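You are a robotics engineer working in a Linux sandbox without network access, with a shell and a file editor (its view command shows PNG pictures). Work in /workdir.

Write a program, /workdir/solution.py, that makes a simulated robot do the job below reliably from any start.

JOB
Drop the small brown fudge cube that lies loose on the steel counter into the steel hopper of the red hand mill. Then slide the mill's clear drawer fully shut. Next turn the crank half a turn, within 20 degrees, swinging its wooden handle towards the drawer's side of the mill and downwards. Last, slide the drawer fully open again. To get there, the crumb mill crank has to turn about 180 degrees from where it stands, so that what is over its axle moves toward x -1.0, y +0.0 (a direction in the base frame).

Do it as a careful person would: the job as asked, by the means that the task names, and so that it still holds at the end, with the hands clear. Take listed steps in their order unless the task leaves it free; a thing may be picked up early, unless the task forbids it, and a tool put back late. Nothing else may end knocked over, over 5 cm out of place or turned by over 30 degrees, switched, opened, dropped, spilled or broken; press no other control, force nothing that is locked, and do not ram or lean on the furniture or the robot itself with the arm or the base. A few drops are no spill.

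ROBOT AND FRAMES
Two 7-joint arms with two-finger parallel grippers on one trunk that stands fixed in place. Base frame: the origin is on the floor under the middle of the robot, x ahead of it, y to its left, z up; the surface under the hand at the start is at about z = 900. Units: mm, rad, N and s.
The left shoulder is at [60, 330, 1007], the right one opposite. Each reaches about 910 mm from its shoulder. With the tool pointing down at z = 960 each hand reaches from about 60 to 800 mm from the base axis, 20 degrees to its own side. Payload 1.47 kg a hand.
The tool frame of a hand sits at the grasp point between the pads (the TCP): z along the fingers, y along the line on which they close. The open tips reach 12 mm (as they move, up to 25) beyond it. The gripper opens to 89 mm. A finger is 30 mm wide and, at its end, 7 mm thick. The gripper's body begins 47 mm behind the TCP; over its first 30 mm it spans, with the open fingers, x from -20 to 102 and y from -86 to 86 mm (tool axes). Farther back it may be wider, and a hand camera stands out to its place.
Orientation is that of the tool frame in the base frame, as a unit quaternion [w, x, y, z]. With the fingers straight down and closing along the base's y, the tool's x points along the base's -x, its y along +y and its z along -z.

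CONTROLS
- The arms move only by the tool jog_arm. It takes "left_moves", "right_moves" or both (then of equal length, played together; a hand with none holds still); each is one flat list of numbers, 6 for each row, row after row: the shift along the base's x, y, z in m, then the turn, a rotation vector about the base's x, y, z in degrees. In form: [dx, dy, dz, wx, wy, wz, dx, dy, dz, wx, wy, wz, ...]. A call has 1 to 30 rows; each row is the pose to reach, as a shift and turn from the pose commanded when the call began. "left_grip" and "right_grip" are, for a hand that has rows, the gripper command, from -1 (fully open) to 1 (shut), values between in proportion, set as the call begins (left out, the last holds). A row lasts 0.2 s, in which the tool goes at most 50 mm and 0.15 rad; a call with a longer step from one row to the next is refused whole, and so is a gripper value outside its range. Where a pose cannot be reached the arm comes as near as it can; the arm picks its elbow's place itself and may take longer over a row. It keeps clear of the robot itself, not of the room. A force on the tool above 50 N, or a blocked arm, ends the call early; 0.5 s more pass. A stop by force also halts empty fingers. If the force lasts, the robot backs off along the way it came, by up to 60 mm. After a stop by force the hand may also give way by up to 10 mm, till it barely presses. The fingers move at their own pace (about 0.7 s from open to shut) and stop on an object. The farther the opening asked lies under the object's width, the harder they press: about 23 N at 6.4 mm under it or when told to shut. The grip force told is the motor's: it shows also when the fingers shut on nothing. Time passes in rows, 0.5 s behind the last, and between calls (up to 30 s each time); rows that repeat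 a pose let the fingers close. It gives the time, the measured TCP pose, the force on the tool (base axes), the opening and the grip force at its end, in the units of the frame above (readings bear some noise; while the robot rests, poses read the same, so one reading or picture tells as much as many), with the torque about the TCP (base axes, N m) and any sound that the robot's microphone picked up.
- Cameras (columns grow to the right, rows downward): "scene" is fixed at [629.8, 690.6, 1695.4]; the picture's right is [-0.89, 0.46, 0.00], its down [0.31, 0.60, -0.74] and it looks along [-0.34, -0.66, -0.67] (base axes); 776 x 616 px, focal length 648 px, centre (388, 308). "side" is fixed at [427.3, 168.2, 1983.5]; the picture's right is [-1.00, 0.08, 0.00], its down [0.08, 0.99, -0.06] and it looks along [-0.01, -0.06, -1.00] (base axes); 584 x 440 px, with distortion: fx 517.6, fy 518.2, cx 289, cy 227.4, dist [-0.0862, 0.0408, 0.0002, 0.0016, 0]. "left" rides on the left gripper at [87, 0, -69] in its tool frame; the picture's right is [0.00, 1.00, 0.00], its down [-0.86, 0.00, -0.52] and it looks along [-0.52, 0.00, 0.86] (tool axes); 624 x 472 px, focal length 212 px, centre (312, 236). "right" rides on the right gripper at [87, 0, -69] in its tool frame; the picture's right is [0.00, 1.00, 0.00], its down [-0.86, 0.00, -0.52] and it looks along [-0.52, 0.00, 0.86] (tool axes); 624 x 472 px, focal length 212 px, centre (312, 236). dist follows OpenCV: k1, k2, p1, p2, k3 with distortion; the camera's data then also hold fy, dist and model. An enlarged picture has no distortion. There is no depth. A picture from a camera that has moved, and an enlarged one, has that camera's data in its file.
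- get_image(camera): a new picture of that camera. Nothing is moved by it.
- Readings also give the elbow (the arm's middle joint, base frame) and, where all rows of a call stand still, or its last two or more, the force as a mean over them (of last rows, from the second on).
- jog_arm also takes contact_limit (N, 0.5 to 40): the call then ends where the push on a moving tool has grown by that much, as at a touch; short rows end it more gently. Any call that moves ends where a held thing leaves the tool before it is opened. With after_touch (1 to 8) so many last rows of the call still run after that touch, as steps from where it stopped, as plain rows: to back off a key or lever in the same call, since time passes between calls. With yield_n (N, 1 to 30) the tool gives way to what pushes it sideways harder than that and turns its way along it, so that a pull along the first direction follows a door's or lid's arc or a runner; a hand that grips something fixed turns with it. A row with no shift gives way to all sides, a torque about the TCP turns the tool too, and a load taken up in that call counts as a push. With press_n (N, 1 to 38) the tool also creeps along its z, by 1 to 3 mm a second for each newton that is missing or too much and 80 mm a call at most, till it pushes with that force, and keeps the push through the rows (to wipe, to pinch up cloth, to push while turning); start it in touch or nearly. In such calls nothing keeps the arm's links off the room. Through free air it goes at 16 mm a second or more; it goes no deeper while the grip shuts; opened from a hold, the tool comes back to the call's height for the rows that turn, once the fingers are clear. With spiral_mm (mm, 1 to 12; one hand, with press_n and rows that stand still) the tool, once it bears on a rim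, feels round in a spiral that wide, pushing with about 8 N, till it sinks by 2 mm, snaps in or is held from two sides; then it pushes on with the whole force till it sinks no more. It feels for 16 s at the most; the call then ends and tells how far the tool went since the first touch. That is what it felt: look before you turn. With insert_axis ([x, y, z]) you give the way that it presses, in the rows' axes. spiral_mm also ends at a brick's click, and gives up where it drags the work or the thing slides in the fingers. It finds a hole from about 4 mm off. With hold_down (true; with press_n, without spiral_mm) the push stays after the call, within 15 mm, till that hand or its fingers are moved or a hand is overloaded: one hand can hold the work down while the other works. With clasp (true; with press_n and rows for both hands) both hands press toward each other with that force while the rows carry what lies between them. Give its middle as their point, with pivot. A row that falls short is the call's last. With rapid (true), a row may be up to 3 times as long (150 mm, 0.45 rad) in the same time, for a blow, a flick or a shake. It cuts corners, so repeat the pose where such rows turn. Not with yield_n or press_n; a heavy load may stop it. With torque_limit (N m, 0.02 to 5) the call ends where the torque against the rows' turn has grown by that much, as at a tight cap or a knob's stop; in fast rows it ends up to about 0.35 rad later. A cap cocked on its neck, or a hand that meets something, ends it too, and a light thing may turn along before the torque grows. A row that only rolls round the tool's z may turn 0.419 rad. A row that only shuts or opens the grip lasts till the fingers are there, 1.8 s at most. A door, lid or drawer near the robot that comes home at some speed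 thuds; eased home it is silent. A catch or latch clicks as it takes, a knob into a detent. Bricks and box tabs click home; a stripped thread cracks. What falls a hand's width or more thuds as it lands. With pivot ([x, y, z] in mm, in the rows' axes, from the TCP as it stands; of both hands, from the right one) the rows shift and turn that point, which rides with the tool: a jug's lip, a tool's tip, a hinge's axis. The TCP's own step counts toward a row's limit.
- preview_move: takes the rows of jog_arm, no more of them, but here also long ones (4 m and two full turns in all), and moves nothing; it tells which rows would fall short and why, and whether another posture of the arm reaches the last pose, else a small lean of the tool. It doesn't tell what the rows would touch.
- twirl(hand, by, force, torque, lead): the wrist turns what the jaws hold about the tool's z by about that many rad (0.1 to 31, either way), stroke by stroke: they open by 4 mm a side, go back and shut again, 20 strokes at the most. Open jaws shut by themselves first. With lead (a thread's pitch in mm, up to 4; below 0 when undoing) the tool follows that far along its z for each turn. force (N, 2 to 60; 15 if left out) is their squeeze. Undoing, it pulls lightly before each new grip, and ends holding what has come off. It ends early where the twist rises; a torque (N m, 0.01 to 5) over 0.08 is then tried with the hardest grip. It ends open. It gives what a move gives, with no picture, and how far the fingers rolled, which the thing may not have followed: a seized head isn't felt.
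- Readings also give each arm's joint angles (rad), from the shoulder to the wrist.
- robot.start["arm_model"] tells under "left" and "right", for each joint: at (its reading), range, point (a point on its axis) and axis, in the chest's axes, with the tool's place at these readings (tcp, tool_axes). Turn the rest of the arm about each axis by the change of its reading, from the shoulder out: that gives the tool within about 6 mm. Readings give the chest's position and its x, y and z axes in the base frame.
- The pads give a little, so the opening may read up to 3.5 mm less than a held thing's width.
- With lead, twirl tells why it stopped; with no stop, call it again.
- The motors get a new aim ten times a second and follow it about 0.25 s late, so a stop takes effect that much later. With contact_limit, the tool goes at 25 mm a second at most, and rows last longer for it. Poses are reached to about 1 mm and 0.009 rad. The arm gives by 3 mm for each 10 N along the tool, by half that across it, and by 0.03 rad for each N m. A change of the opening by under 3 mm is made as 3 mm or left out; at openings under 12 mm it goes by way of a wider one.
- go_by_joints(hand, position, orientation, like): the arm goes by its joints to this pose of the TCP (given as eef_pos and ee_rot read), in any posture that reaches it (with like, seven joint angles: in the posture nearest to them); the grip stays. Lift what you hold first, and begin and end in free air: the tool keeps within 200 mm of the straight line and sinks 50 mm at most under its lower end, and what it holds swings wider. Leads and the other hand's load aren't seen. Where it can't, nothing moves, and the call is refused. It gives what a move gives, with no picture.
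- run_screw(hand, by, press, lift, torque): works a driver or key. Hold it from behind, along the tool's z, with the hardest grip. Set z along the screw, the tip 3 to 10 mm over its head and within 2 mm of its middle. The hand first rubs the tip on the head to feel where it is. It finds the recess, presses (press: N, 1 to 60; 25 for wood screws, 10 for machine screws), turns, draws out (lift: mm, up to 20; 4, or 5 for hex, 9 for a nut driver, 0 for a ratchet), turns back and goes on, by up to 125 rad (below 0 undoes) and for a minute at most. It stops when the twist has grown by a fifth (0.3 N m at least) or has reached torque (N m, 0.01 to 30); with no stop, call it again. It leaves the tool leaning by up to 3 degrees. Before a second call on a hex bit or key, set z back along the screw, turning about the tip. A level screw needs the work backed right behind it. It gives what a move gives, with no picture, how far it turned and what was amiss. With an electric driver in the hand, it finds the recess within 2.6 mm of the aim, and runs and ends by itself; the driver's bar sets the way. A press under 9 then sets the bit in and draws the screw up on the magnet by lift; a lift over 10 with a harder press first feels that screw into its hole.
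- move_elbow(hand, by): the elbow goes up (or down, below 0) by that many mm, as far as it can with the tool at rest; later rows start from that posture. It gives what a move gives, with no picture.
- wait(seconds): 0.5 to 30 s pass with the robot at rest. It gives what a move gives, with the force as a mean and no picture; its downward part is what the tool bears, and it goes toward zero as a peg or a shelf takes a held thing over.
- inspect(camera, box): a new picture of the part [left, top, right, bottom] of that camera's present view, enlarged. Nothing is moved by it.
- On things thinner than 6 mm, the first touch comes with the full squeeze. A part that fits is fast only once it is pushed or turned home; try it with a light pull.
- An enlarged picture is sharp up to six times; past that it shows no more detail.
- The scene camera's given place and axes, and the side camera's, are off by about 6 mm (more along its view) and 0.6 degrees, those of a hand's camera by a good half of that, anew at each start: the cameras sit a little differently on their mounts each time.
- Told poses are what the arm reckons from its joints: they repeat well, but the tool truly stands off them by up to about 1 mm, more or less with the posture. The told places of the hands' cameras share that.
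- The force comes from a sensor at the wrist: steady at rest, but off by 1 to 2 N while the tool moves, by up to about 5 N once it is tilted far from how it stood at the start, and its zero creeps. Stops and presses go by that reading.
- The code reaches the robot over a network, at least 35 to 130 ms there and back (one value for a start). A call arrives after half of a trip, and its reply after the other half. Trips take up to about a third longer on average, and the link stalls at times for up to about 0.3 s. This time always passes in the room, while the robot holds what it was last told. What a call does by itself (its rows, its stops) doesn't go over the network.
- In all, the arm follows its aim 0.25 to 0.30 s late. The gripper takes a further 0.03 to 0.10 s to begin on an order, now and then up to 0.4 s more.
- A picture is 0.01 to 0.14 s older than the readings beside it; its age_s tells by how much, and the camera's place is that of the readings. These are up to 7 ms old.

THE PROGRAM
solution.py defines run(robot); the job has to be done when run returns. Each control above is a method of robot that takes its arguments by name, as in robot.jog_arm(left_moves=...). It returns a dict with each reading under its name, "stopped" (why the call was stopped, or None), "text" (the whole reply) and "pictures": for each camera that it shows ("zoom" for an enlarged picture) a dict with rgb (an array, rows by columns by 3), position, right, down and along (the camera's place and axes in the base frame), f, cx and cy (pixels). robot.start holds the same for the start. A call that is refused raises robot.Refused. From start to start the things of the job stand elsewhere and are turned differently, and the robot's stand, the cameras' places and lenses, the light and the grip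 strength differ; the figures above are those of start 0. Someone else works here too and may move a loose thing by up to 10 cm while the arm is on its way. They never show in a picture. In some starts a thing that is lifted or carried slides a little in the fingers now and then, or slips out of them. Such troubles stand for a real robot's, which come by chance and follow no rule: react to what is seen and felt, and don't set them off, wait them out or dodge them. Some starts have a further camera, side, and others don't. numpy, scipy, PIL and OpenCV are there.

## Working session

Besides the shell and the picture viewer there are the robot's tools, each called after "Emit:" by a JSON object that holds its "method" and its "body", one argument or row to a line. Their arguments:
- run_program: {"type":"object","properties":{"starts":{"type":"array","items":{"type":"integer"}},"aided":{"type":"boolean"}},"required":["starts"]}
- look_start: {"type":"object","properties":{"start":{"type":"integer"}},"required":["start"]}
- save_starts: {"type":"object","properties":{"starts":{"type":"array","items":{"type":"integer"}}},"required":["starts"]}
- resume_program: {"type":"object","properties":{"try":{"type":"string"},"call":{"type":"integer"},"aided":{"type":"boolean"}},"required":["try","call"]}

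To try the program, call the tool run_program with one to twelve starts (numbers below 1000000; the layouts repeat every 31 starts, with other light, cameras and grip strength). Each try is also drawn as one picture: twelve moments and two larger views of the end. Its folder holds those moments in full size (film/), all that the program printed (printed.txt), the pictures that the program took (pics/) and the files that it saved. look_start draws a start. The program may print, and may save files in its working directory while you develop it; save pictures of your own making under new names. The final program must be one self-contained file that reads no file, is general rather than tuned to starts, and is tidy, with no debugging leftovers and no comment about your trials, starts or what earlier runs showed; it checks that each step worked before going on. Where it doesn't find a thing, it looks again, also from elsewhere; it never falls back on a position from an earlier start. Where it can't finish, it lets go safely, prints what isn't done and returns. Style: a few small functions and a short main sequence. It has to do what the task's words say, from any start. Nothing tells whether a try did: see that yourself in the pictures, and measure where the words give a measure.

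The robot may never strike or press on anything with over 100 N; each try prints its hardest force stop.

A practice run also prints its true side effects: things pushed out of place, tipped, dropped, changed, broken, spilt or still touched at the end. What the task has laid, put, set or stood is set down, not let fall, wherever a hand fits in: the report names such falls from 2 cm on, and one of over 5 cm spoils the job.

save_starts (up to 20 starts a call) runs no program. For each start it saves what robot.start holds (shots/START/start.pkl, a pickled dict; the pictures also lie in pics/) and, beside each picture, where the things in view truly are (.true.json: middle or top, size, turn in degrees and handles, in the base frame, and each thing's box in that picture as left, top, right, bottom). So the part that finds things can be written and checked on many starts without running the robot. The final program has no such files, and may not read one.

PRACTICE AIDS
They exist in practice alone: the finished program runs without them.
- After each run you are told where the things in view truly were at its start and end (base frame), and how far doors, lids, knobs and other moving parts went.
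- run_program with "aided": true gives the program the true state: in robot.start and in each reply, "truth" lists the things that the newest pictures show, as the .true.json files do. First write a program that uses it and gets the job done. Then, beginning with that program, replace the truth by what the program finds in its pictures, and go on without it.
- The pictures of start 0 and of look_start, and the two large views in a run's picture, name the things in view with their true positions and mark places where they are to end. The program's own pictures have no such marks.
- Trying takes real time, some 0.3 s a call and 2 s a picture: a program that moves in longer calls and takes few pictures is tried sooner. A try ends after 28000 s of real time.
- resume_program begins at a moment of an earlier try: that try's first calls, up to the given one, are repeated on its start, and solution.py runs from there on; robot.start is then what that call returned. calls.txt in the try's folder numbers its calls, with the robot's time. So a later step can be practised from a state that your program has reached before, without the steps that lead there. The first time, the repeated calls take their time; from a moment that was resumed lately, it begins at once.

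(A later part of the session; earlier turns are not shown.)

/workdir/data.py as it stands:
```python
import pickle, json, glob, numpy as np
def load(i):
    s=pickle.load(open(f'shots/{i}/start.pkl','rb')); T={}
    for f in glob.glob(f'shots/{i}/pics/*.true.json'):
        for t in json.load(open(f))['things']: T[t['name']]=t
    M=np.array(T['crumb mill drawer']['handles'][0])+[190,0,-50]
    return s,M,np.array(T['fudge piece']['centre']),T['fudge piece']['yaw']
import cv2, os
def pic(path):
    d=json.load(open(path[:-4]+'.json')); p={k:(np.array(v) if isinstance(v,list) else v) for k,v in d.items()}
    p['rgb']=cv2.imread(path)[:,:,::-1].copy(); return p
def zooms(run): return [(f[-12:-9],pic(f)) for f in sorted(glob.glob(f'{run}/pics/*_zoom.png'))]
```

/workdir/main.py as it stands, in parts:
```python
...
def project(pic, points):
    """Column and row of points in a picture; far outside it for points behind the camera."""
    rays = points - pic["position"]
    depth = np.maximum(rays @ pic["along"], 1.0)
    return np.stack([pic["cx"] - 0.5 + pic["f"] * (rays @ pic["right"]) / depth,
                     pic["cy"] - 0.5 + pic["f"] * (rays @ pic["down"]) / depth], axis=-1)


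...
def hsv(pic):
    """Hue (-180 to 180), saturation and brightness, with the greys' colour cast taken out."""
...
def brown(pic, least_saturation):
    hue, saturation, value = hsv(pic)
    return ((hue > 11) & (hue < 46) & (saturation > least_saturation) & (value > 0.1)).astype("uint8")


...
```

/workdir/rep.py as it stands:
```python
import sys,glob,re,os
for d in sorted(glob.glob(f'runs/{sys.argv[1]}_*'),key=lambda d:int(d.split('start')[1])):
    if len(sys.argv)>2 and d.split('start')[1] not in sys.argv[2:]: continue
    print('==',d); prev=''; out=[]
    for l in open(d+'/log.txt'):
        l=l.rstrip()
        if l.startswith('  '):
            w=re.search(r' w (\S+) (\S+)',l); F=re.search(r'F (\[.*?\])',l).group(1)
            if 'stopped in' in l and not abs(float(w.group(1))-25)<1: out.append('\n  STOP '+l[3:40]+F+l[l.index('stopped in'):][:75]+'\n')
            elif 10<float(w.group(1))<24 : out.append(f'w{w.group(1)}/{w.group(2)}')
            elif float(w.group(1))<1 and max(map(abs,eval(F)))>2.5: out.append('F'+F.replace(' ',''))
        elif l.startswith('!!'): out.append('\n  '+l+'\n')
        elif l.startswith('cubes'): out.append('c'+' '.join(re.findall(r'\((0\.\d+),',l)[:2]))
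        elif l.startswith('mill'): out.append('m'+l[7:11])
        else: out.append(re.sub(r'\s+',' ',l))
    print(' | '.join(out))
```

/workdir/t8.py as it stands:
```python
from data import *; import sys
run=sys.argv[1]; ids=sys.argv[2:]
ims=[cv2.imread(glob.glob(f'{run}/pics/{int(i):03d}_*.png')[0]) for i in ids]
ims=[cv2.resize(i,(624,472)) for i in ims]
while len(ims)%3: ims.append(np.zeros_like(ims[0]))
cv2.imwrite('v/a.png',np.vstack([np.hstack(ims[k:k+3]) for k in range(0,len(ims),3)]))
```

Emit:
{"method": "run_program", "body": {
  "starts": [69,100,79,63,65,71,75,76,78,81,82,67]
}}

```text
start 69: the program ran to its end; ended at 217 s after 147 calls; force stops 0; side effects: none; picture: runs/017_start69/film.png
truly, at the start (base frame, mm): fudge piece middle [735.0, -100.0, 908.0], turned 87.0 degrees; crumb mill hopper top [730.0, -230.0, 1065.0], turned -90.0 degrees; crumb mill drawer middle [626.0, -230.0, 939.0], slid to 90.0 (shut 0.0, open 90.0); crumb mill crank middle [730.0, -244.0, 1036.0], turned to 0.0 degrees (shut 0.0, open 360.0)
truly, at the end (base frame, mm): fudge piece middle [816.0, -108.0, 908.0], turned 99.0 degrees; crumb mill drawer middle [626.0, -230.0, 939.0], slid to 90.0 (shut 0.0, open 90.0); crumb mill crank middle [730.0, -244.0, 1036.0], turned to 0.0 degrees (shut 0.0, open 360.0)
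truly, parts that move: crumb mill drawer slides from 0 (shut) to 90 (open) mm: 90 at the start, 90 to 90 on the way, 90 at the end; crumb mill crank turns from 0 (shut) to 360 (open) degrees: 0 at the start, 0 to 0 on the way, 0 at the end; induction plate heat dial turns from 210 (shut) to 0 (open) degrees: 210 at the start, 210 to 210 on the way, 210 at the end
feed_hopper: the fingers missed the cube
feed_hopper: the cube is no longer where it was
feed_hopper: the cube is no longer where it was
feed_hopper: the cube is no longer where it was
feed_hopper: the cube is no longer where it was
feed_hopper: the cube is no longer where it was
feed_hopper: the cube is no longer where it was
feed_hopper: the cube is no longer where it was
feed_hopper: the cube is no longer where it was
feed_hopper: the cube is no longer where it was
Not done: feed_hopper, shut_drawer, turn_crank, open_drawer

start 100: the program ran to its end; ended at 123 s after 51 calls; force stops 0; side effects: none; picture: runs/017_start100/film.png
truly, at the start (base frame, mm): fudge piece middle [735.0, -100.0, 908.0], turned 87.0 degrees; crumb mill hopper top [730.0, -230.0, 1065.0], turned -90.0 degrees; crumb mill drawer middle [626.0, -230.0, 939.0], slid to 90.0 (shut 0.0, open 90.0); crumb mill crank middle [730.0, -244.0, 1036.0], turned to 0.0 degrees (shut 0.0, open 360.0); saucepan lid middle [716.0, 592.0, 1015.0], turned -80.0 degrees
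truly, at the end (base frame, mm): fudge piece middle [705.0, -228.0, 1071.0], turned 90.0 degrees; crumb mill hopper top [730.0, -230.0, 1065.0], turned -90.0 degrees; crumb mill drawer middle [626.0, -230.0, 939.0], slid to 90.0 (shut 0.0, open 90.0); crumb mill crank middle [729.0, -244.0, 1024.0], turned to 174.4 degrees (shut 0.0, open 360.0)
truly, parts that move: crumb mill drawer slides from 0 (shut) to 90 (open) mm: 90 at the start, -0 to 90 on the way, 90 at the end; crumb mill crank turns from 0 (shut) to 360 (open) degrees: 0 at the start, 0 to 174.4 on the way, 174.4 at the end; induction plate heat dial turns from 210 (shut) to 0 (open) degrees: 210 at the start, 210 to 210 on the way, 210 at the end; citrus press lever turns from 80 (shut) to 0 (open) degrees: 80 at the start, 80 to 80 on the way, 80 at the end; whisk drawer slides from 0 (shut) to 595 (open) mm: 0 at the start, 0 to 0 on the way, 0 at the end
Done.

start 79: the program ran to its end; ended at 134 s after 61 calls; force stops 0; side effects: none; picture: runs/017_start79/film.png
truly, at the start (base frame, mm): fudge piece middle [628.0, 218.0, 908.0], turned -138.0 degrees; crumb mill hopper top [530.0, 70.0, 1065.0], turned -90.0 degrees; crumb mill drawer middle [426.0, 70.0, 939.0], slid to 90.0 (shut 0.0, open 90.0); crumb mill crank middle [530.0, 56.0, 1036.0], turned to 0.0 degrees (shut 0.0, open 360.0); crumb mill middle [530.0, 70.0, 1017.0], turned -90.0 degrees
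truly, at the end (base frame, mm): fudge piece middle [516.0, 66.0, 1069.0], turned 180.0 degrees; crumb mill hopper top [530.0, 70.0, 1065.0], turned -90.0 degrees; crumb mill drawer middle [426.0, 70.0, 939.0], slid to 89.9 (shut 0.0, open 90.0); crumb mill crank middle [530.0, 56.0, 1024.0], turned to 176.9 degrees (shut 0.0, open 360.0); juice beaker middle [428.0, -300.0, 937.0], turned 180.0 degrees; citrus press lever middle [665.0, -490.0, 1280.0], turned to 80.0 degrees (shut 80.0, open 0.0); induction plate heat dial middle [489.0, 390.0, 937.0], turned to 210.0 degrees (shut 210.0, open 0.0)
truly, parts that move: crumb mill drawer slides from 0 (shut) to 90 (open) mm: 90 at the start, -0 to 90 on the way, 89.9 at the end; crumb mill crank turns from 0 (shut) to 360 (open) degrees: 0 at the start, 0 to 176.9 on the way, 176.9 at the end; induction plate heat dial turns from 210 (shut) to 0 (open) degrees: 210 at the start, 210 to 210 on the way, 210 at the end; citrus press lever turns from 80 (shut) to 0 (open) degrees: 80 at the start, 80 to 80 on the way, 80 at the end; whisk drawer slides from 0 (shut) to 595 (open) mm: 0 at the start, 0 to 0 on the way, 0 at the end
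Done.

start 63: the program ran to its end; ended at 137 s after 63 calls; force stops 0; side effects: none; picture: runs/017_start63/film.png
truly, at the start (base frame, mm): fudge piece middle [386.0, 200.0, 908.0], turned -116.0 degrees; crumb mill hopper top [580.0, 20.0, 1065.0], turned -90.0 degrees; crumb mill drawer middle [476.0, 20.0, 939.0], slid to 90.0 (shut 0.0, open 90.0); crumb mill crank middle [580.0, 6.0, 1036.0], turned to 0.0 degrees (shut 0.0, open 360.0)
truly, at the end (base frame, mm): fudge piece middle [566.0, 3.0, 1070.0], turned -90.0 degrees; crumb mill hopper top [580.0, 20.0, 1065.0], turned -90.0 degrees; crumb mill drawer middle [476.0, 20.0, 939.0], slid to 89.9 (shut 0.0, open 90.0); crumb mill crank middle [580.0, 6.0, 1024.0], turned to 181.3 degrees (shut 0.0, open 360.0); juice beaker middle [478.0, -350.0, 937.0], turned 180.0 degrees; induction plate heat dial middle [539.0, 340.0, 937.0], turned to 210.0 degrees (shut 210.0, open 0.0)
truly, parts that move: crumb mill drawer slides from 0 (shut) to 90 (open) mm: 90 at the start, -0 to 90 on the way, 89.9 at the end; crumb mill crank turns from 0 (shut) to 360 (open) degrees: 0 at the start, 0 to 181.3 on the way, 181.3 at the end; induction plate heat dial turns from 210 (shut) to 0 (open) degrees: 210 at the start, 210 to 210 on the way, 210 at the end; sugar cupboard door turns from 0 (shut) to 110 (open) degrees: 0 at the start, 0 to 0 on the way, 0 at the end; citrus press lever turns from 80 (shut) to 0 (open) degrees: 80 at the start, 80 to 80 on the way, 80 at the end; whisk drawer slides from 0 (shut) to 595 (open) mm: 0 at the start, 0 to 0 on the way, 0 at the end
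Done.

start 65: the program ran to its end; ended at 124 s after 57 calls; force stops 0; side effects: none; picture: runs/017_start65/film.png
truly, at the start (base frame, mm): fudge piece middle [376.0, 173.0, 908.0], turned -34.0 degrees; crumb mill hopper top [530.0, 70.0, 1065.0], turned -90.0 degrees; crumb mill drawer middle [426.0, 70.0, 939.0], slid to 90.0 (shut 0.0, open 90.0); crumb mill crank middle [530.0, 57.0, 1036.0], turned to 0.0 degrees (shut 0.0, open 360.0); crumb mill middle [530.0, 70.0, 1017.0], turned -90.0 degrees
truly, at the end (base frame, mm): fudge piece middle [507.0, 74.0, 1069.0], turned 0.0 degrees; crumb mill hopper top [530.0, 70.0, 1065.0], turned -90.0 degrees; crumb mill drawer middle [426.0, 70.0, 939.0], slid to 89.9 (shut 0.0, open 90.0); crumb mill crank middle [530.0, 57.0, 1024.0], turned to 181.5 degrees (shut 0.0, open 360.0); juice beaker middle [428.0, -300.0, 937.0], turned -180.0 degrees; citrus press lever middle [665.0, -490.0, 1280.0], turned to 80.0 degrees (shut 80.0, open 0.0); induction plate heat dial middle [489.0, 390.0, 937.0], turned to 210.0 degrees (shut 210.0, open 0.0)
truly, parts that move: crumb mill drawer slides from 0 (shut) to 90 (open) mm: 90 at the start, -0 to 90 on the way, 89.9 at the end; crumb mill crank turns from 0 (shut) to 360 (open) degrees: 0 at the start, 0 to 181.5 on the way, 181.5 at the end; induction plate heat dial turns from 210 (shut) to 0 (open) degrees: 210 at the start, 210 to 210 on the way, 210 at the end; citrus press lever turns from 80 (shut) to 0 (open) degrees: 80 at the start, 80 to 80 on the way, 80 at the end; sugar cupboard door turns from 0 (shut) to 110 (open) degrees: 0 at the start, 0 to 0 on the way, 0 at the end; whisk drawer slides from 0 (shut)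 to 595 (open) mm: 0 at the start, 0 to 0 on the way, 0 at the end
Done.

start 71: the program ran to its end; ended at 126 s after 55 calls; force stops 0; side effects: none; picture: runs/017_start71/film.png
truly, at the start (base frame, mm): fudge piece middle [411.0, 168.0, 908.0], turned -156.0 degrees; crumb mill hopper top [530.0, 70.0, 1065.0], turned -90.0 degrees; crumb mill drawer middle [426.0, 70.0, 939.0], slid to 90.0 (shut 0.0, open 90.0); crumb mill crank middle [530.0, 56.0, 1036.0], turned to 0.0 degrees (shut 0.0, open 360.0); crumb mill middle [530.0, 70.0, 1017.0], turned -90.0 degrees
truly, at the end (base frame, mm): fudge piece middle [511.0, 78.0, 1070.0], turned -134.0 degrees; crumb mill hopper top [530.0, 70.0, 1065.0], turned -90.0 degrees; crumb mill drawer middle [426.0, 70.0, 939.0], slid to 90.0 (shut 0.0, open 90.0); crumb mill crank middle [530.0, 56.0, 1024.0], turned to 179.3 degrees (shut 0.0, open 360.0); juice beaker middle [428.0, -300.0, 937.0], turned 180.0 degrees; citrus press lever middle [665.0, -490.0, 1280.0], turned to 80.0 degrees (shut 80.0, open 0.0); induction plate heat dial middle [489.0, 390.0, 937.0], turned to 210.0 degrees (shut 210.0, open 0.0)
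truly, parts that move: crumb mill drawer slides from 0 (shut) to 90 (open) mm: 90 at the start, -0 to 90 on the way, 90 at the end; crumb mill crank turns from 0 (shut) to 360 (open) degrees: 0 at the start, 0 to 179.3 on the way, 179.3 at the end; induction plate heat dial turns from 210 (shut) to 0 (open) degrees: 210 at the start, 210 to 210 on the way, 210 at the end; citrus press lever turns from 80 (shut) to 0 (open) degrees: 80 at the start, 80 to 80 on the way, 80 at the end; sugar cupboard door turns from 0 (shut) to 110 (open) degrees: 0 at the start, 0 to 0 on the way, 0 at the end; whisk drawer slides from 0 (shut) to 595 (open) mm: 0 at the start, 0 to 0 on the way, 0 at the end
Done.

start 75: the program ran to its end; ended at 154 s after 124 calls; force stops 0; side effects: none; picture: runs/017_start75/film.png
truly, at the start (base frame, mm): fudge piece middle [351.0, 164.0, 908.0], turned -172.0 degrees; crumb mill hopper top [530.0, 70.0, 1065.0], turned -90.0 degrees; crumb mill drawer middle [426.0, 70.0, 939.0], slid to 90.0 (shut 0.0, open 90.0); crumb mill crank middle [530.0, 56.0, 1036.0], turned to 0.0 degrees (shut 0.0, open 360.0); crumb mill middle [530.0, 70.0, 1017.0], turned -90.0 degrees
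truly, at the end (base frame, mm): fudge piece middle [426.0, 157.0, 911.0], turned -41.0 degrees; crumb mill hopper top [530.0, 70.0, 1065.0], turned -90.0 degrees; crumb mill drawer middle [427.0, 70.0, 939.0], slid to 89.9 (shut 0.0, open 90.0); crumb mill crank middle [530.0, 56.0, 1036.0], turned to 0.0 degrees (shut 0.0, open 360.0); juice beaker middle [428.0, -300.0, 937.0], turned 180.0 degrees; citrus press lever middle [665.0, -490.0, 1280.0], turned to 80.0 degrees (shut 80.0, open 0.0); induction plate heat dial middle [489.0, 390.0, 937.0], turned to 210.0 degrees (shut 210.0, open 0.0)
truly, parts that move: crumb mill drawer slides from 0 (shut) to 90 (open) mm: 90 at the start, 89.9 to 90 on the way, 89.9 at the end; crumb mill crank turns from 0 (shut) to 360 (open) degrees: 0 at the start, 0 to 0 on the way, 0 at the end; induction plate heat dial turns from 210 (shut) to 0 (open) degrees: 210 at the start, 210 to 210 on the way, 210 at the end; citrus press lever turns from 80 (shut) to 0 (open) degrees: 80 at the start, 80 to 80 on the way, 80 at the end; sugar cupboard door turns from 0 (shut) to 110 (open) degrees: 0 at the start, 0 to 0 on the way, 0 at the end
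feed_hopper: the left arm was stopped on its way
feed_hopper: no arm reaches both the cube and the hopper
feed_hopper: no arm reaches both the cube and the hopper
feed_hopper: no arm reaches both the cube and the hopper
feed_hopper: no arm reaches both the cube and the hopper
feed_hopper: no arm reaches both the cube and the hopper
feed_hopper: no arm reaches both the cube and the hopper
feed_hopper: no arm reaches both the cube and the hopper
feed_hopper: no arm reaches both the cube and the hopper
feed_hopper: no arm reaches both the cube and the hopper
Not done: feed_hopper, shut_drawer, turn_crank, open_drawer

start 76: the program ran to its end; ended at 124 s after 59 calls; force stops 0; side effects: none; picture: runs/017_start76/film.png
truly, at the start (base frame, mm): fudge piece middle [503.0, 228.0, 908.0], turned -107.0 degrees; crumb mill hopper top [530.0, 20.0, 1065.0], turned -90.0 degrees; crumb mill drawer middle [426.0, 20.0, 939.0], slid to 90.0 (shut 0.0, open 90.0); crumb mill crank middle [530.0, 6.0, 1036.0], turned to 0.0 degrees (shut 0.0, open 360.0); crumb mill middle [530.0, 20.0, 1017.0], turned -90.0 degrees
truly, at the end (base frame, mm): fudge piece middle [506.0, 37.0, 1071.0], turned -93.0 degrees; crumb mill hopper top [530.0, 20.0, 1065.0], turned -90.0 degrees; crumb mill drawer middle [426.0, 20.0, 939.0], slid to 90.0 (shut 0.0, open 90.0); crumb mill crank middle [530.0, 6.0, 1024.0], turned to 178.3 degrees (shut 0.0, open 360.0); juice beaker middle [428.0, -350.0, 937.0], turned 180.0 degrees; induction plate heat dial middle [489.0, 340.0, 937.0], turned to 210.0 degrees (shut 210.0, open 0.0); citrus press lever middle [665.0, -540.0, 1280.0], turned to 80.0 degrees (shut 80.0, open 0.0)
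truly, parts that move: crumb mill drawer slides from 0 (shut) to 90 (open) mm: 90 at the start, -0 to 90 on the way, 90 at the end; crumb mill crank turns from 0 (shut) to 360 (open) degrees: 0 at the start, 0 to 178.3 on the way, 178.3 at the end; induction plate heat dial turns from 210 (shut) to 0 (open) degrees: 210 at the start, 210 to 210 on the way, 210 at the end; citrus press lever turns from 80 (shut) to 0 (open) degrees: 80 at the start, 80 to 80 on the way, 80 at the end; whisk drawer slides from 0 (shut) to 595 (open) mm: 0 at the start, 0 to 0 on the way, 0 at the end
Done.

start 78: the program ran to its end; ended at 121 s after 53 calls; force stops 0; side effects: none; picture: runs/017_start78/film.png
truly, at the start (base frame, mm): fudge piece middle [619.0, 243.0, 908.0], turned -142.0 degrees; crumb mill hopper top [580.0, 20.0, 1065.0], turned -90.0 degrees; crumb mill drawer middle [476.0, 20.0, 939.0], slid to 90.0 (shut 0.0, open 90.0); crumb mill crank middle [580.0, 6.0, 1036.0], turned to 0.0 degrees (shut 0.0, open 360.0)
truly, at the end (base frame, mm): fudge piece middle [566.0, 12.0, 1070.0], turned -90.0 degrees; crumb mill hopper top [580.0, 20.0, 1065.0], turned -90.0 degrees; crumb mill drawer middle [476.0, 20.0, 939.0], slid to 89.9 (shut 0.0, open 90.0); crumb mill crank middle [580.0, 6.0, 1024.0], turned to 175.8 degrees (shut 0.0, open 360.0); juice beaker middle [478.0, -350.0, 937.0], turned 180.0 degrees; induction plate heat dial middle [539.0, 340.0, 937.0], turned to 210.0 degrees (shut 210.0, open 0.0)
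truly, parts that move: crumb mill drawer slides from 0 (shut) to 90 (open) mm: 90 at the start, -0 to 90 on the way, 89.9 at the end; crumb mill crank turns from 0 (shut) to 360 (open) degrees: 0 at the start, 0 to 175.8 on the way, 175.8 at the end; induction plate heat dial turns from 210 (shut) to 0 (open) degrees: 210 at the start, 210 to 210 on the way, 210 at the end; citrus press lever turns from 80 (shut) to 0 (open) degrees: 80 at the start, 80 to 80 on the way, 80 at the end; whisk drawer slides from 0 (shut) to 595 (open) mm: 0 at the start, 0 to 0 on the way, 0 at the end
Done.

start 81: the program ran to its end; ended at 120 s after 53 calls; force stops 0; side effects: none; picture: runs/017_start81/film.png
truly, at the start (base frame, mm): fudge piece middle [483.0, 152.0, 908.0], turned -60.0 degrees; crumb mill hopper top [580.0, 20.0, 1065.0], turned -90.0 degrees; crumb mill drawer middle [476.0, 20.0, 939.0], slid to 90.0 (shut 0.0, open 90.0); crumb mill crank middle [580.0, 6.0, 1036.0], turned to 0.0 degrees (shut 0.0, open 360.0)
truly, at the end (base frame, mm): fudge piece middle [566.0, 11.0, 1070.0], turned 0.0 degrees; crumb mill hopper top [580.0, 20.0, 1065.0], turned -90.0 degrees; crumb mill drawer middle [476.0, 20.0, 939.0], slid to 89.9 (shut 0.0, open 90.0); crumb mill crank middle [580.0, 6.0, 1024.0], turned to 177.7 degrees (shut 0.0, open 360.0); juice beaker middle [478.0, -350.0, 937.0], turned 180.0 degrees; induction plate heat dial middle [539.0, 340.0, 937.0], turned to 210.0 degrees (shut 210.0, open 0.0)
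truly, parts that move: crumb mill drawer slides from 0 (shut) to 90 (open) mm: 90 at the start, -0 to 90 on the way, 89.9 at the end; crumb mill crank turns from 0 (shut) to 360 (open) degrees: 0 at the start, 0 to 177.7 on the way, 177.7 at the end; induction plate heat dial turns from 210 (shut) to 0 (open) degrees: 210 at the start, 210 to 210 on the way, 210 at the end; sugar cupboard door turns from 0 (shut) to 110 (open) degrees: 0 at the start, 0 to 0 on the way, 0 at the end; citrus press lever turns from 80 (shut) to 0 (open) degrees: 80 at the start, 80 to 80 on the way, 80 at the end; whisk drawer slides from 0 (shut) to 595 (open) mm: 0 at the start, 0 to 0 on the way, 0 at the end
Done.

start 82: the program ran to its end; ended at 134 s after 61 calls; force stops 0; side effects: none; picture: runs/017_start82/film.png
truly, at the start (base frame, mm): fudge piece middle [465.0, 174.0, 908.0], turned -134.0 degrees; crumb mill hopper top [580.0, 70.0, 1065.0], turned -90.0 degrees; crumb mill drawer middle [476.0, 70.0, 939.0], slid to 90.0 (shut 0.0, open 90.0); crumb mill crank middle [580.0, 56.0, 1036.0], turned to 0.0 degrees (shut 0.0, open 360.0)
truly, at the end (base frame, mm): fudge piece middle [557.0, 98.0, 1072.0], turned 180.0 degrees; crumb mill hopper top [580.0, 70.0, 1065.0], turned -90.0 degrees; crumb mill drawer middle [476.0, 70.0, 939.0], slid to 90.0 (shut 0.0, open 90.0); crumb mill crank middle [580.0, 56.0, 1024.0], turned to 177.6 degrees (shut 0.0, open 360.0); juice beaker middle [478.0, -300.0, 937.0], turned 180.0 degrees; induction plate heat dial middle [539.0, 390.0, 937.0], turned to 210.0 degrees (shut 210.0, open 0.0); citrus press lever middle [715.0, -490.0, 1280.0], turned to 80.0 degrees (shut 80.0, open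 0.0)
truly, parts that move: crumb mill drawer slides from 0 (shut) to 90 (open) mm: 90 at the start, -0 to 90 on the way, 90 at the end; crumb mill crank turns from 0 (shut) to 360 (open) degrees: 0 at the start, 0 to 177.6 on the way, 177.6 at the end; induction plate heat dial turns from 210 (shut) to 0 (open) degrees: 210 at the start, 210 to 210 on the way, 210 at the end; citrus press lever turns from 80 (shut) to 0 (open) degrees: 80 at the start, 80 to 80 on the way, 80 at the end; sugar cupboard door turns from 0 (shut) to 110 (open) degrees: 0 at the start, 0 to 0 on the way, 0 at the end; whisk drawer slides from 0 (shut) to 595 (open) mm: 0 at the start, 0 to 0 on the way, 0 at the end
Done.

start 67: the program ran to its end; ended at 138 s after 61 calls; force stops 0; side effects: none; picture: runs/017_start67/film.png
truly, at the start (base frame, mm): fudge piece middle [726.0, 283.0, 908.0], turned -24.0 degrees; crumb mill hopper top [580.0, 120.0, 1065.0], turned -90.0 degrees; crumb mill drawer middle [476.0, 120.0, 939.0], slid to 90.0 (shut 0.0, open 90.0); crumb mill crank middle [580.0, 107.0, 1036.0], turned to 0.0 degrees (shut 0.0, open 360.0); juice beaker middle [478.0, -250.0, 937.0], turned -180.0 degrees; citrus press lever middle [715.0, -440.0, 1280.0], turned to 80.0 degrees (shut 80.0, open 0.0)
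truly, at the end (base frame, mm): fudge piece middle [557.0, 140.0, 1069.0], turned 90.0 degrees; crumb mill hopper top [580.0, 120.0, 1065.0], turned -90.0 degrees; crumb mill drawer middle [476.0, 120.0, 939.0], slid to 90.0 (shut 0.0, open 90.0); crumb mill crank middle [580.0, 107.0, 1024.0], turned to 175.8 degrees (shut 0.0, open 360.0); juice beaker middle [478.0, -250.0, 937.0], turned -180.0 degrees; citrus press lever middle [715.0, -440.0, 1280.0], turned to 80.0 degrees (shut 80.0, open 0.0); induction plate heat dial middle [539.0, 440.0, 937.0], turned to 210.0 degrees (shut 210.0, open 0.0)
truly, parts that move: crumb mill drawer slides from 0 (shut) to 90 (open) mm: 90 at the start, -0 to 90 on the way, 90 at the end; crumb mill crank turns from 0 (shut) to 360 (open) degrees: 0 at the start, 0 to 175.8 on the way, 175.8 at the end; citrus press lever turns from 80 (shut) to 0 (open) degrees: 80 at the start, 80 to 80 on the way, 80 at the end; induction plate heat dial turns from 210 (shut) to 0 (open) degrees: 210 at the start, 210 to 210 on the way, 210 at the end; whisk drawer slides from 0 (shut) to 595 (open) mm: 0 at the start, 0 to 0 on the way, 0 at the end
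Done.
```

```bash
cd /workdir && python rep.py 017 | cut -c1-1100; ls runs/017_start69/pics | grep png | head -24; ls runs/017_start75/pics | grep png | head -16
```

```text
== runs/017_start63
m0.35 | c0.79 0.13 | c0.76 0.67 | c0.66 0.54 | c0.92 | grasp left [386.4 204.5 926.5] [-0. 0. -1.] [ 0.93 -0.37 -0. ] | c0.91 | carry [ 576.4 18.6 1119.4] [ 0.22 -0.13 -0.97] [ 0.83 -0.5 0.26] | w22.1/0.4 | w21.6/1.3 | 
  STOP l 32.4 [383.3 198.9 926.8] F [-0.1, 0[-0.1, 0.0, 0.1]stopped in row 3 (left hand): the held thing left the tool; the commanded p
 | 
  STOP l 36.1 [383.3 198.9 926.8] F [0.1, 0.[0.1, 0.0, 0.1]stopped in row 3 (left hand): the held thing left the tool; the commanded p
 | w23.9/0.0 | w20.0/2.4 | w23.9/0.1 | w19.6/13.2 | w19.6/13.4 | w19.6/12.6 | hopper 554 | m0.37 | drawer miss -0.3 True | m0.34 | crank 0.81 0 | F[0.6,-1.2,3.1] | crank 0.85 182 | m0.36 | drawer miss 0.6 True
== runs/017_start65
m0.32 | c0.81 0.55 | c0.77 0.69 | c0.76 0.67 | c0.91 | grasp left [375. 178.3 928.7] [-0.09 -0.15 -0.98] [-0.49 -0.85 0.17] | c0.89 | carry [ 527.5 74. 1110. ] [ 0. 0. -1.] [-0.48 -0.88 -0. ] | w22.1/1.0 | w21.6/1.7 | 
  STOP l 27.0 [374.9 176.5 928.7] F [-0.1, 0[-0.1, 0.1, -0.5]stopped in row 3 (left hand): the held thing left the tool; the commanded p
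 | w21.3/3.3 | w21.3/3.0 | hopper 555 | m0.34 | drawer miss 2.7 True | m0.34 | crank 0.84 0 | crank 0.75 182 | m0.35 | drawer miss 1.1 True
== runs/017_start67
m0.38 | c0.91 0.39 | c0.52 | c0.59 0.5 | c0.92 0.38 | grasp left [729.7 280.2 928.7] [ 0.16 -0.07 -0.98] [ 0.91 -0.37 0.17] | c0.93 0.53 | carry [ 578.3 123.9 1110. ] [-0. 0. -1.] [ 0.93 -0.37 -0. ] | w22.1/0.6 | w21.6/1.7 | 
  STOP l 33.1 [727.7 281.8 928.6] F [-0.2, -[-0.2, -0.1, 0.0]stopped in row 3 (left hand): the held thing left the tool; the commanded p
 | w20.5/2.5 | w20.5/4.5 | w20.5/4.3 | w20.5/4.1 | hopper 824 | m0.37 | drawer miss 1.4 True | m0.36 | crank 0.85 -4 | crank 0.84 178 | m0.36 | drawer miss -0.0 True
== runs/017_start69
m0.38 | c0.91 0.53 | c0.47 0.36 | c0.49 | c0.92 0.72 | grasp right [727. -88.6 937.4] [ 0.33 -0.33 -0.88] [0.94 0.08 0.32] | c0.92 | carry [ 712.7 -225.6 1117.5] [ 0.49 0.08 -0.87] [0.86 0.14 0.5 ] | w21.1/0.1 | w21.1/0.2 | w19.9/0.1 | w19.2/0.0 | w19.2/0.0 | w15.1/0.0 | w19.9/0.0 | w13.9/0.0 | w19.2/0.1 | w13.2/0.1 | w18.0/0.1 | w13.2/0.0 | w18.0/0.0 | 
  !! feed_hopper: the fingers missed the cube
 | w18.0/0.0 | w18.0/0.0 | w18.0/0.1 | m0.35 | w18.0/0.1 | hopper 7 | c0.8 0.51 | c | c0.67 0.59 | w18.0/0.1 | c0.93 0.73 | grasp right [ 801.7 -103.4 938. ] [ 0.5 -0.3 -0.81] [-0.26 0.84 -0.47] | c0.55 | 
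  !! feed_hopper: the cube is no longer where it was
 | m0.35 | hopper 0 | c0.8 0.5 | c | c0.66 0.65 | c0.93 0.73 | grasp right [ 802.3 -103.5 938. ] [ 0.5 -0.3 -0.81] [-0.26 0.84 -0.47] | c0.55 | 
  !! feed_hopper: the cube is no longer where it was
 | m0.35 | hopper 2 | c0.79 0.46 | c | c0.66 0.66 | c0.93 0.72 | grasp right [ 801.3 -102.6 938. ] [ 0.47 -0.34 -0.81] [-0.2 0.86 -0.47] | c0.56 | 
  !! feed_hopper: the cube is no longer where it was
 | m0.34 | hopper 0 | c0.8 0.5 | c | c0.64 0.64 | c0.93 0.74 | grasp right [ 801.6 -102.8 938. ] [ 0.47 -0.34 -0.81] [-0.2 0.86 -0.47] | c0.58 | 
  !! feed_hopper: the cube is no longer where it was
 | m0.36 | hopper 8 | c0.8 0.51 | c | c0.67 0.66 | c0.93 0.71 | grasp right [ 801.4 -102.9 938. ] [ 0.47 -0.34 -0.81] [-0.2 0.86 -0.47] | c0.57 | 
  !! feed_hopper: the cube is no longer where it was
 | m0.35 | hopper 3 | c0.8 0.52 | c | c0.67 0.67 | c0.93 0.71 | grasp right [ 800.9 -102.6 938. ] [ 0.47 -0.34 -0.81] [-0.2 0.86 -0.47] | c0.56 | 
  !! feed_hopper: the cube is no longer where it was
 | m0.35 | hopper 2 | c0.8 0.52 | c | c0.69 0.67 | c0.93 0.73 | grasp right [ 801.5 -102.9 938. ] [ 0.47 -0.34 -0.81] [-0.2 0.86 -0.47] | c0.58 | 
  !! feed_hopper: the cube is no longer where it was
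 | m0.34 | hopper 2 | c0.81 0.51 | c | c0.67 0.67 | c0.93 0.72 | grasp right [ 801.6 -103.3 938. ] [ 0.5 -0.3 -0.81] [-0.26 0.84 -0.47] | c0.54 | 
  !! feed_hopper: the cube is no longer where it was
 | m0.35 | hopper 7 | c0.8 0.51 | c | c0.67 0.65 | c0.93 0.71 | grasp right [ 801.6 -103.4 938. ] [ 0.5 -0.3 -0.81] [-0.26 0.84 -0.47] | c0.53 | 
  !! feed_hopper: the cube is no longer where it was

== runs/017_start71
m0.31 | c0.92 0.35 | c0.42 0.34 | c0.69 0.56 | c0.91 | grasp left [408.6 173.7 934.3] [ 0.29 -0.25 -0.93] [ 0.33 -0.88 0.34] | c0.93 | carry [ 525.7 73.8 1110. ] [-0. 0. -1.] [ 0.52 -0.86 -0. ] | 
  STOP l 24.4 [405.2 171.7 934.1] F [0.1, -0[0.1, -0.6, 0.6]stopped in row 3 (left hand): the held thing left the tool; the commanded p
 | w22.8/3.7 | w22.8/4.1 | w22.8/4.1 | hopper 611 | m0.32 | drawer miss 4.8 True | m0.34 | crank 0.86 -2 | crank 0.8 180 | m0.35 | drawer miss 0.8 True
== runs/017_start75
m0.37 | c0.84 0.43 | c0.81 0.7 | c0.84 0.82 | c0.94 | grasp left [353.5 166.1 932.9] [-0.15 -0.2 -0.97] [ 0.17 -0.97 0.17] | c0.9 | carry [ 529.2 72.2 1110. ] [-0. 0. -1.] [ 0.52 -0.86 -0. ] | w22.9/2.7 | 
  STOP l 24.6 [ 405.2  193.8 1058.4] F [0.2,[0.2, -0.3, 0.1]stopped in row 7 (left hand): the held thing left the tool; the commanded p
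 | 
  !! feed_hopper: the left arm was stopped on its way
 | w21.6/0.0 | w21.6/0.0 | m0.37 | w21.6/0.2 | hopper 13 | c0.83 0.49 | c0.65 0.6 | c | w21.6/0.1 | c0.91 | 
  !! feed_hopper: no arm reaches both the cube and the hopper
 | w21.6/0.0 | m0.35 | w21.6/0.1 | hopper 17 | c0.84 0.43 | c0.66 0.62 | c | w21.6/0.1 | c0.94 | 
  !! feed_hopper: no arm reaches both the cube and the hopper
 | w21.6/0.2 | m0.36 | w21.6/0.1 | hopper 30 | c0.84 0.42 | c0.68 0.62 | c | w21.6/0.1 | c0.94 | 
  !! feed_hopper: no arm reaches both the cube and the hopper
 | w21.6/0.0 | m0.37 | w21.6/0.0 | hopper 22 | c0.84 0.44 | c0.72 0.64 | c | w21.6/0.0 | c0.92 | 
  !! feed_hopper: no arm reaches both the cube and the hopper
 | w21.6/0.1 | m0.35 | w21.6/0.0 | hopper 31 | c0.84 0.46 | c0.71 0.63 | c | w21.6/0.1 | c0.92 | 
  !! feed_hopper: no arm reaches both the cube and the hopper
 | w21.6/0.1 | m0.35 | w21.6/0.0 | hopper 14 | c0.84 0.43 | c0.68 0.62 | c | w21.6/0.1 | c0.93 0.35 | 
  !! feed_hopper: no arm reaches both the cube and the hopper
 | w21.6/0.1 | m0.36 | w21.6/0.1 | hopper 10 | c0.84 0.43 | c0.63 0.61 | c | w21.6/0.1 | c0.94 | 
  !! feed_hopper: no arm reaches both the cube and the hopper
 | w21.6/0.1 | m0.37 | w21.6/0.1 | hopper 13 | c0.84 0.47 | c0.65 0.62 | c | w21.6/0.1 | c0.93 | 
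  !! feed_hopper: no arm reaches both the cube and the hopper
 | w21.6/0.1 | m0.36 | w21.6/0.1 | hopper 15 | c0.84 0.46 | c0.7 0.65 | c | w21.6/0.1 | c0.94 | 
  !! feed_hopper: no arm reaches both the cube and the hopper
 | w21.6/0.2
== runs/017_start76
m0.32 | c0.9 0.63 | c0.72 | c0.68 0.66 | c0.93 | grasp left [505. 226.1 926.5] [ 0. 0. -1.] [-0.31 -0.95 -0. ] | c0.94 | carry [ 522.2 24.3 1110. ] [ 0. 0. -1.] [-0.55 -0.83 -0. ] | w22.1/0.0 | w21.8/1.5 | w21.8/2.5 | w21.1/3.9 | w21.1/4.3 | w21.1/4.4 | hopper 576 | m0.35 | drawer miss 8.2 True | m0.36 | crank 0.83 -4 | F[0.9,0.3,3.0] | F[-3.2,0.1,1.4] | crank 0.78 180 | m0.38 | drawer miss 0.8 True
== runs/017_start78
m0.33 | c0.89 0.34 | c0.51 0.41 | c0.69 0.67 | c0.95 0.47 | grasp left [613.8 240. 930.7] [ 0.14 0.1 -0.98] [ 0.59 -0.81 -0. ] | c0.93 0.3 | carry [ 572.2 24.8 1119.4] [ 0.22 -0.13 -0.97] [ 0.46 -0.86 0.22] | w23.3/3.1 | w23.3/3.4 | w23.3/2.9 | hopper 594 | m0.35 | drawer miss 4.0 True | m0.34 | crank 0.86 -4 | F[0.6,-0.9,3.1] | F[-3.1,0.2,0.8] | crank 0.84 178 | m0.35 | drawer miss 0.5 True
== runs/017_start79
m0.33 | c0.92 0.21 | c0.76 0.66 | c0.73 0.71 | c0.93 | grasp left [629.7 220. 926.5] [-0. 0. -1.] [ 0.69 -0.72 -0. ] | c0.93 0.26 | carry [ 527. 68.5 1110. ] [-0. 0. -1.] [ 0.51 -0.86 -0. ] | w21.6/0.8 | w21.6/2.5 | 
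  STOP l 30.1 [628.9 219.5 925.9] F [0.2, -0[0.2, -0.2, 0.2]stopped in row 3 (left hand): the held thing left the tool; the commanded p
 | 
  STOP l 33.3 [628.9 219.5 925.8] F [0.0, -0[0.0, -0.2, 0.3]stopped in row 3 (left hand): the held thing left the tool; the commanded p
 | w20.4/4.6 | w20.4/4.3 | w20.4/4.2 | hopper 547 | m0.36 | drawer miss 3.4 True | m0.35 | crank 0.84 -4 | crank 0.84 180 | m0.36 | drawer miss 1.3 True
== runs/017_start81
m0.36 | c0.87 0.54 | c0.71 0.7 | c0.76 0.7 | c0.96 0.46 | grasp left [480.4 154.2 933.9] [ 0.16 -0.3 -0.94] [-0.88 -0.47 -0. ] | c0.85 | carry [ 574.7 24.2 1119.4] [ 0.22 -0.13 -0.97] [ 0.46 -0.86 0.22] | w23.6/4.5 | w23.6/3.9 | w23.6/4.3 | hopper 594 | m0.35 | drawer miss 0.7 True | m0.35 | crank 0.84 -2 | F[1.3,-1.5,3.7] | crank 0.84 180 | m0.35 | drawer miss 0.0 True
== runs/017_start82
m0.3, | c0.82 0.18 | c0.48 0.38 | c0.79 0.61 | c0.94 | grasp left [460.4 173.1 930.5] [ 0.48 -0.43 -0.77] [ 0.57 -0.51 0.64] | c0.9 | carry [ 570. 71.9 1119.4] [ 0.23 -0.12 -0.97] [ 0.52 -0.82 0.22] | w22.1/0.1 | w22.1/1.4 | 
  STOP l 32.2 [466.1 173.5 930.4] F [-0.5, 0[-0.5, 0.2, 0.2]stopped in row 3 (left hand): the held thing left the tool; the commanded p
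 | w20.8/2.5 | w20.4/3.8 | w20.4/4.0 | w20.4/4.2 | hopper 691 | m0.35 | drawer miss 5.9 True | m0.35 | crank 0.81 -4 | F[-3.2,-1.7,0.5] | crank 0.78 180 | m0.36 | drawer miss 1.1 True
== runs/017_start100
m0.35 | c0.88 0.47 | c0.47 0.14 | c0.62 0.36 | c0.93 0.67 | grasp right [733.9 -87.8 937.4] [ 0.33 -0.33 -0.88] [0.94 0.08 0.32] | c0.94 | carry [ 720.3 -226.8 1117.5] [ 0.49 0.08 -0.87] [0.86 0.13 0.5 ] | w23.5/4.4 | w23.5/4.2 | w23.5/4.4 | hopper 836 | m0.35 | drawer miss 2.9 True | m0.36 | crank 0.85 -6 | F[3.5,-0.3,1.4] | F[-0.7,-0.2,4.2] | crank 0.86 178 | m0.35 | drawer miss 0.0 True
000_left.png
000_right.png
000_scene.png
000_side.png
005_zoom.png
008_zoom.png
011_zoom.png
042_zoom.png
044_zoom.png
045_scene.png
046_left.png
047_right.png
049_zoom.png
052_zoom.png
057_zoom.png
059_zoom.png
060_scene.png
061_left.png
062_right.png
064_zoom.png
067_zoom.png
072_zoom.png
074_zoom.png
075_scene.png
000_left.png
000_right.png
000_scene.png
000_side.png
005_zoom.png
010_zoom.png
012_zoom.png
022_zoom.png
028_zoom.png
029_scene.png
030_left.png
031_right.png
033_zoom.png
037_zoom.png
042_zoom.png
043_scene.png
```

```bash
cd /workdir && python t8.py runs/017_start69 11 49 52 && cp v/a.png v/b.png && python t8.py runs/017_start75 12 29 33 && python -c "
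import cv2,numpy as np
cv2.imwrite('v/c.png',np.vstack([cv2.imread('v/b.png'),cv2.imread('v/a.png')]))"; grep -n "w [12]" runs/017_start63/log.txt | head -16 | cut -c1-190; grep -n -A3 "^grasp" runs/017_start69/log.txt | sed -n 5,9p | cut -c1-200
```

```text
19:   l 24.7 [383.3 198.9 926.8] F [0.0, 0.3, 0.1] w 26.9 0.1 q [-0.02 -0.39  0.38  2.52  0.17  1.   -0.14] 
20:   l 26.2 [383.3 198.9 926.8] F [0.0, 0.2, 0.2] w 22.1 0.4 q [-0.02 -0.39  0.38  2.52  0.17  1.   -0.14] 
21:   l 27.7 [383.3 198.9 926.8] F [0.0, 0.2, 0.2] w 26.9 0.2 q [-0.02 -0.39  0.38  2.52  0.17  1.   -0.14] 
22:   l 29.1 [383.3 198.9 926.8] F [-0.1, 0.3, 0.1] w 21.6 1.3 q [-0.02 -0.39  0.38  2.52  0.17  1.   -0.14] 
23:   l 30.6 [383.3 198.9 926.8] F [0.0, 0.1, 0.0] w 25.5 0.0 q [-0.02 -0.39  0.38  2.52  0.17  1.   -0.14] 
24:   l 32.4 [383.3 198.9 926.8] F [-0.1, 0.0, 0.1] w 21.2 1.7 q [-0.02 -0.39  0.38  2.52  0.17  1.   -0.14] stopped in row 3 (left hand): the held thing left the tool; the commanded pose is
25:   l 33.9 [383.3 198.9 926.8] F [0.1, 0.1, 0.2] w 24.8 0.0 q [-0.02 -0.39  0.38  2.52  0.17  1.   -0.14] 
26:   l 36.1 [383.3 198.9 926.8] F [0.1, 0.0, 0.1] w 20.5 1.5 q [-0.02 -0.39  0.38  2.52  0.17  1.   -0.14] stopped in row 3 (left hand): the held thing left the tool; the commanded pose is 
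27:   l 37.5 [383.3 198.9 926.8] F [0.0, 0.1, 0.2] w 23.9 0.0 q [-0.02 -0.39  0.38  2.52  0.17  1.   -0.14] 
28:   l 39.0 [383.3 198.9 926.8] F [0.1, 0.0, 0.0] w 20.0 2.4 q [-0.02 -0.39  0.38  2.52  0.17  1.   -0.14] 
29:   l 40.3 [383.3 198.9 926.8] F [-0.1, 0.1, 0.0] w 23.9 0.1 q [-0.02 -0.39  0.38  2.52  0.17  1.   -0.14] 
30:   l 41.7 [383.3 198.9 926.8] F [0.0, 0.1, 0.0] w 19.6 13.2 q [-0.02 -0.39  0.38  2.52  0.17  1.   -0.14] 
31:   l 46.8 [ 567.6   24.3 1188.6] F [0.2, 0.4, 0.1] w 19.6 13.4 q [ 0.23  0.3   0.42  1.13 -0.14  1.48  0.08] 
32:   l 50.2 [ 576.3   18.4 1120.2] F [0.1, 0.1, 0.0] w 19.6 12.6 q [ 0.2   0.26  0.42  1.39 -0.12  1.26  0.08] 
33:   l 51.7 [ 576.2   18.3 1120.1] F [-0.1, 0.0, 0.2] w 27.6 0.0 q [ 0.2   0.26  0.42  1.39 -0.12  1.26  0.08] 
34:   l 53.0 [ 567.2   24.  1188.7] F [-0.4, 0.2, 0.3] w 27.6 0.0 q [ 0.23  0.29  0.42  1.13 -0.14  1.48  0.08] 
--
48:grasp right [ 801.7 -103.4  938. ] [ 0.5  -0.3  -0.81] [-0.26  0.84 -0.47]
49-   r 69.5 [ 761.   -77.5 1008.8] F [0.4, -0.1, -0.4] w 37.9 0.0 q [ 0.4   0.77  0.17  0.99 -0.72  1.15 -1.24] 
50-cubes [(0.55, [807.0, -104.0, 908.0], 36, 22)]
51-!! feed_hopper: the cube is no longer where it was
```

View /workdir/v/c.png

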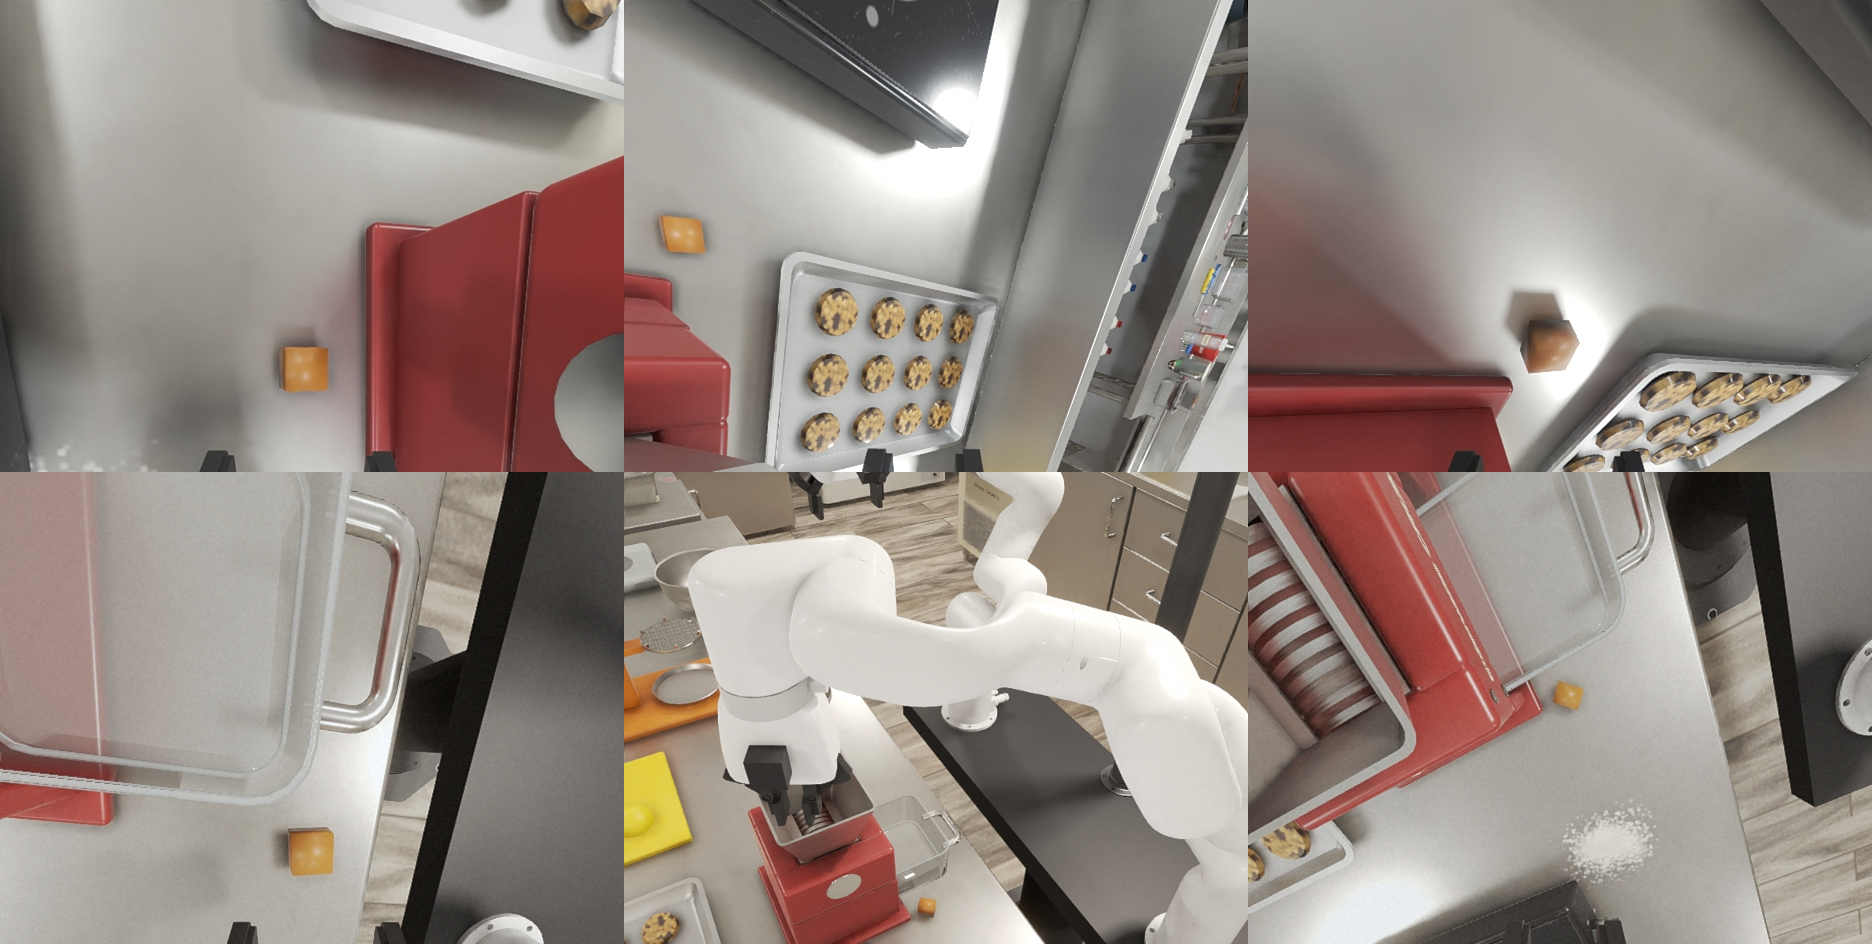

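```bash
cd /workdir && cat > t21.py <<'E'
from data import *
import main as m, sys, re
m.dev=lambda *a:None
p=pic('runs/017_start69/pics/052_zoom.png')
h,s,v=m.hsv(p); H,W=h.shape; print(H,W)
c=m.project(p,np.array([816,-108,908.])).astype(int); k=int(W*0.09)
sl=np.s_[c[1]-k:c[1]+k,c[0]-k:c[0]+k]
ims=[p['rgb'][sl][:,:,::-1]]+[cv2.cvtColor(m.brown(p,t)[sl]*255,cv2.COLOR_GRAY2BGR) for t in (0.36,0.28,0.2,0.14)]+[cv2.applyColorMap(np.uint8(np.clip(h[sl]*5,0,255)),cv2.COLORMAP_JET)]
cv2.imwrite('v/a.png',cv2.resize(np.hstack(ims),None,fx=2.5,fy=2.5,interpolation=cv2.INTER_NEAREST))
E
python t21.py; rm -f log.txt
```

```text
472 624
```

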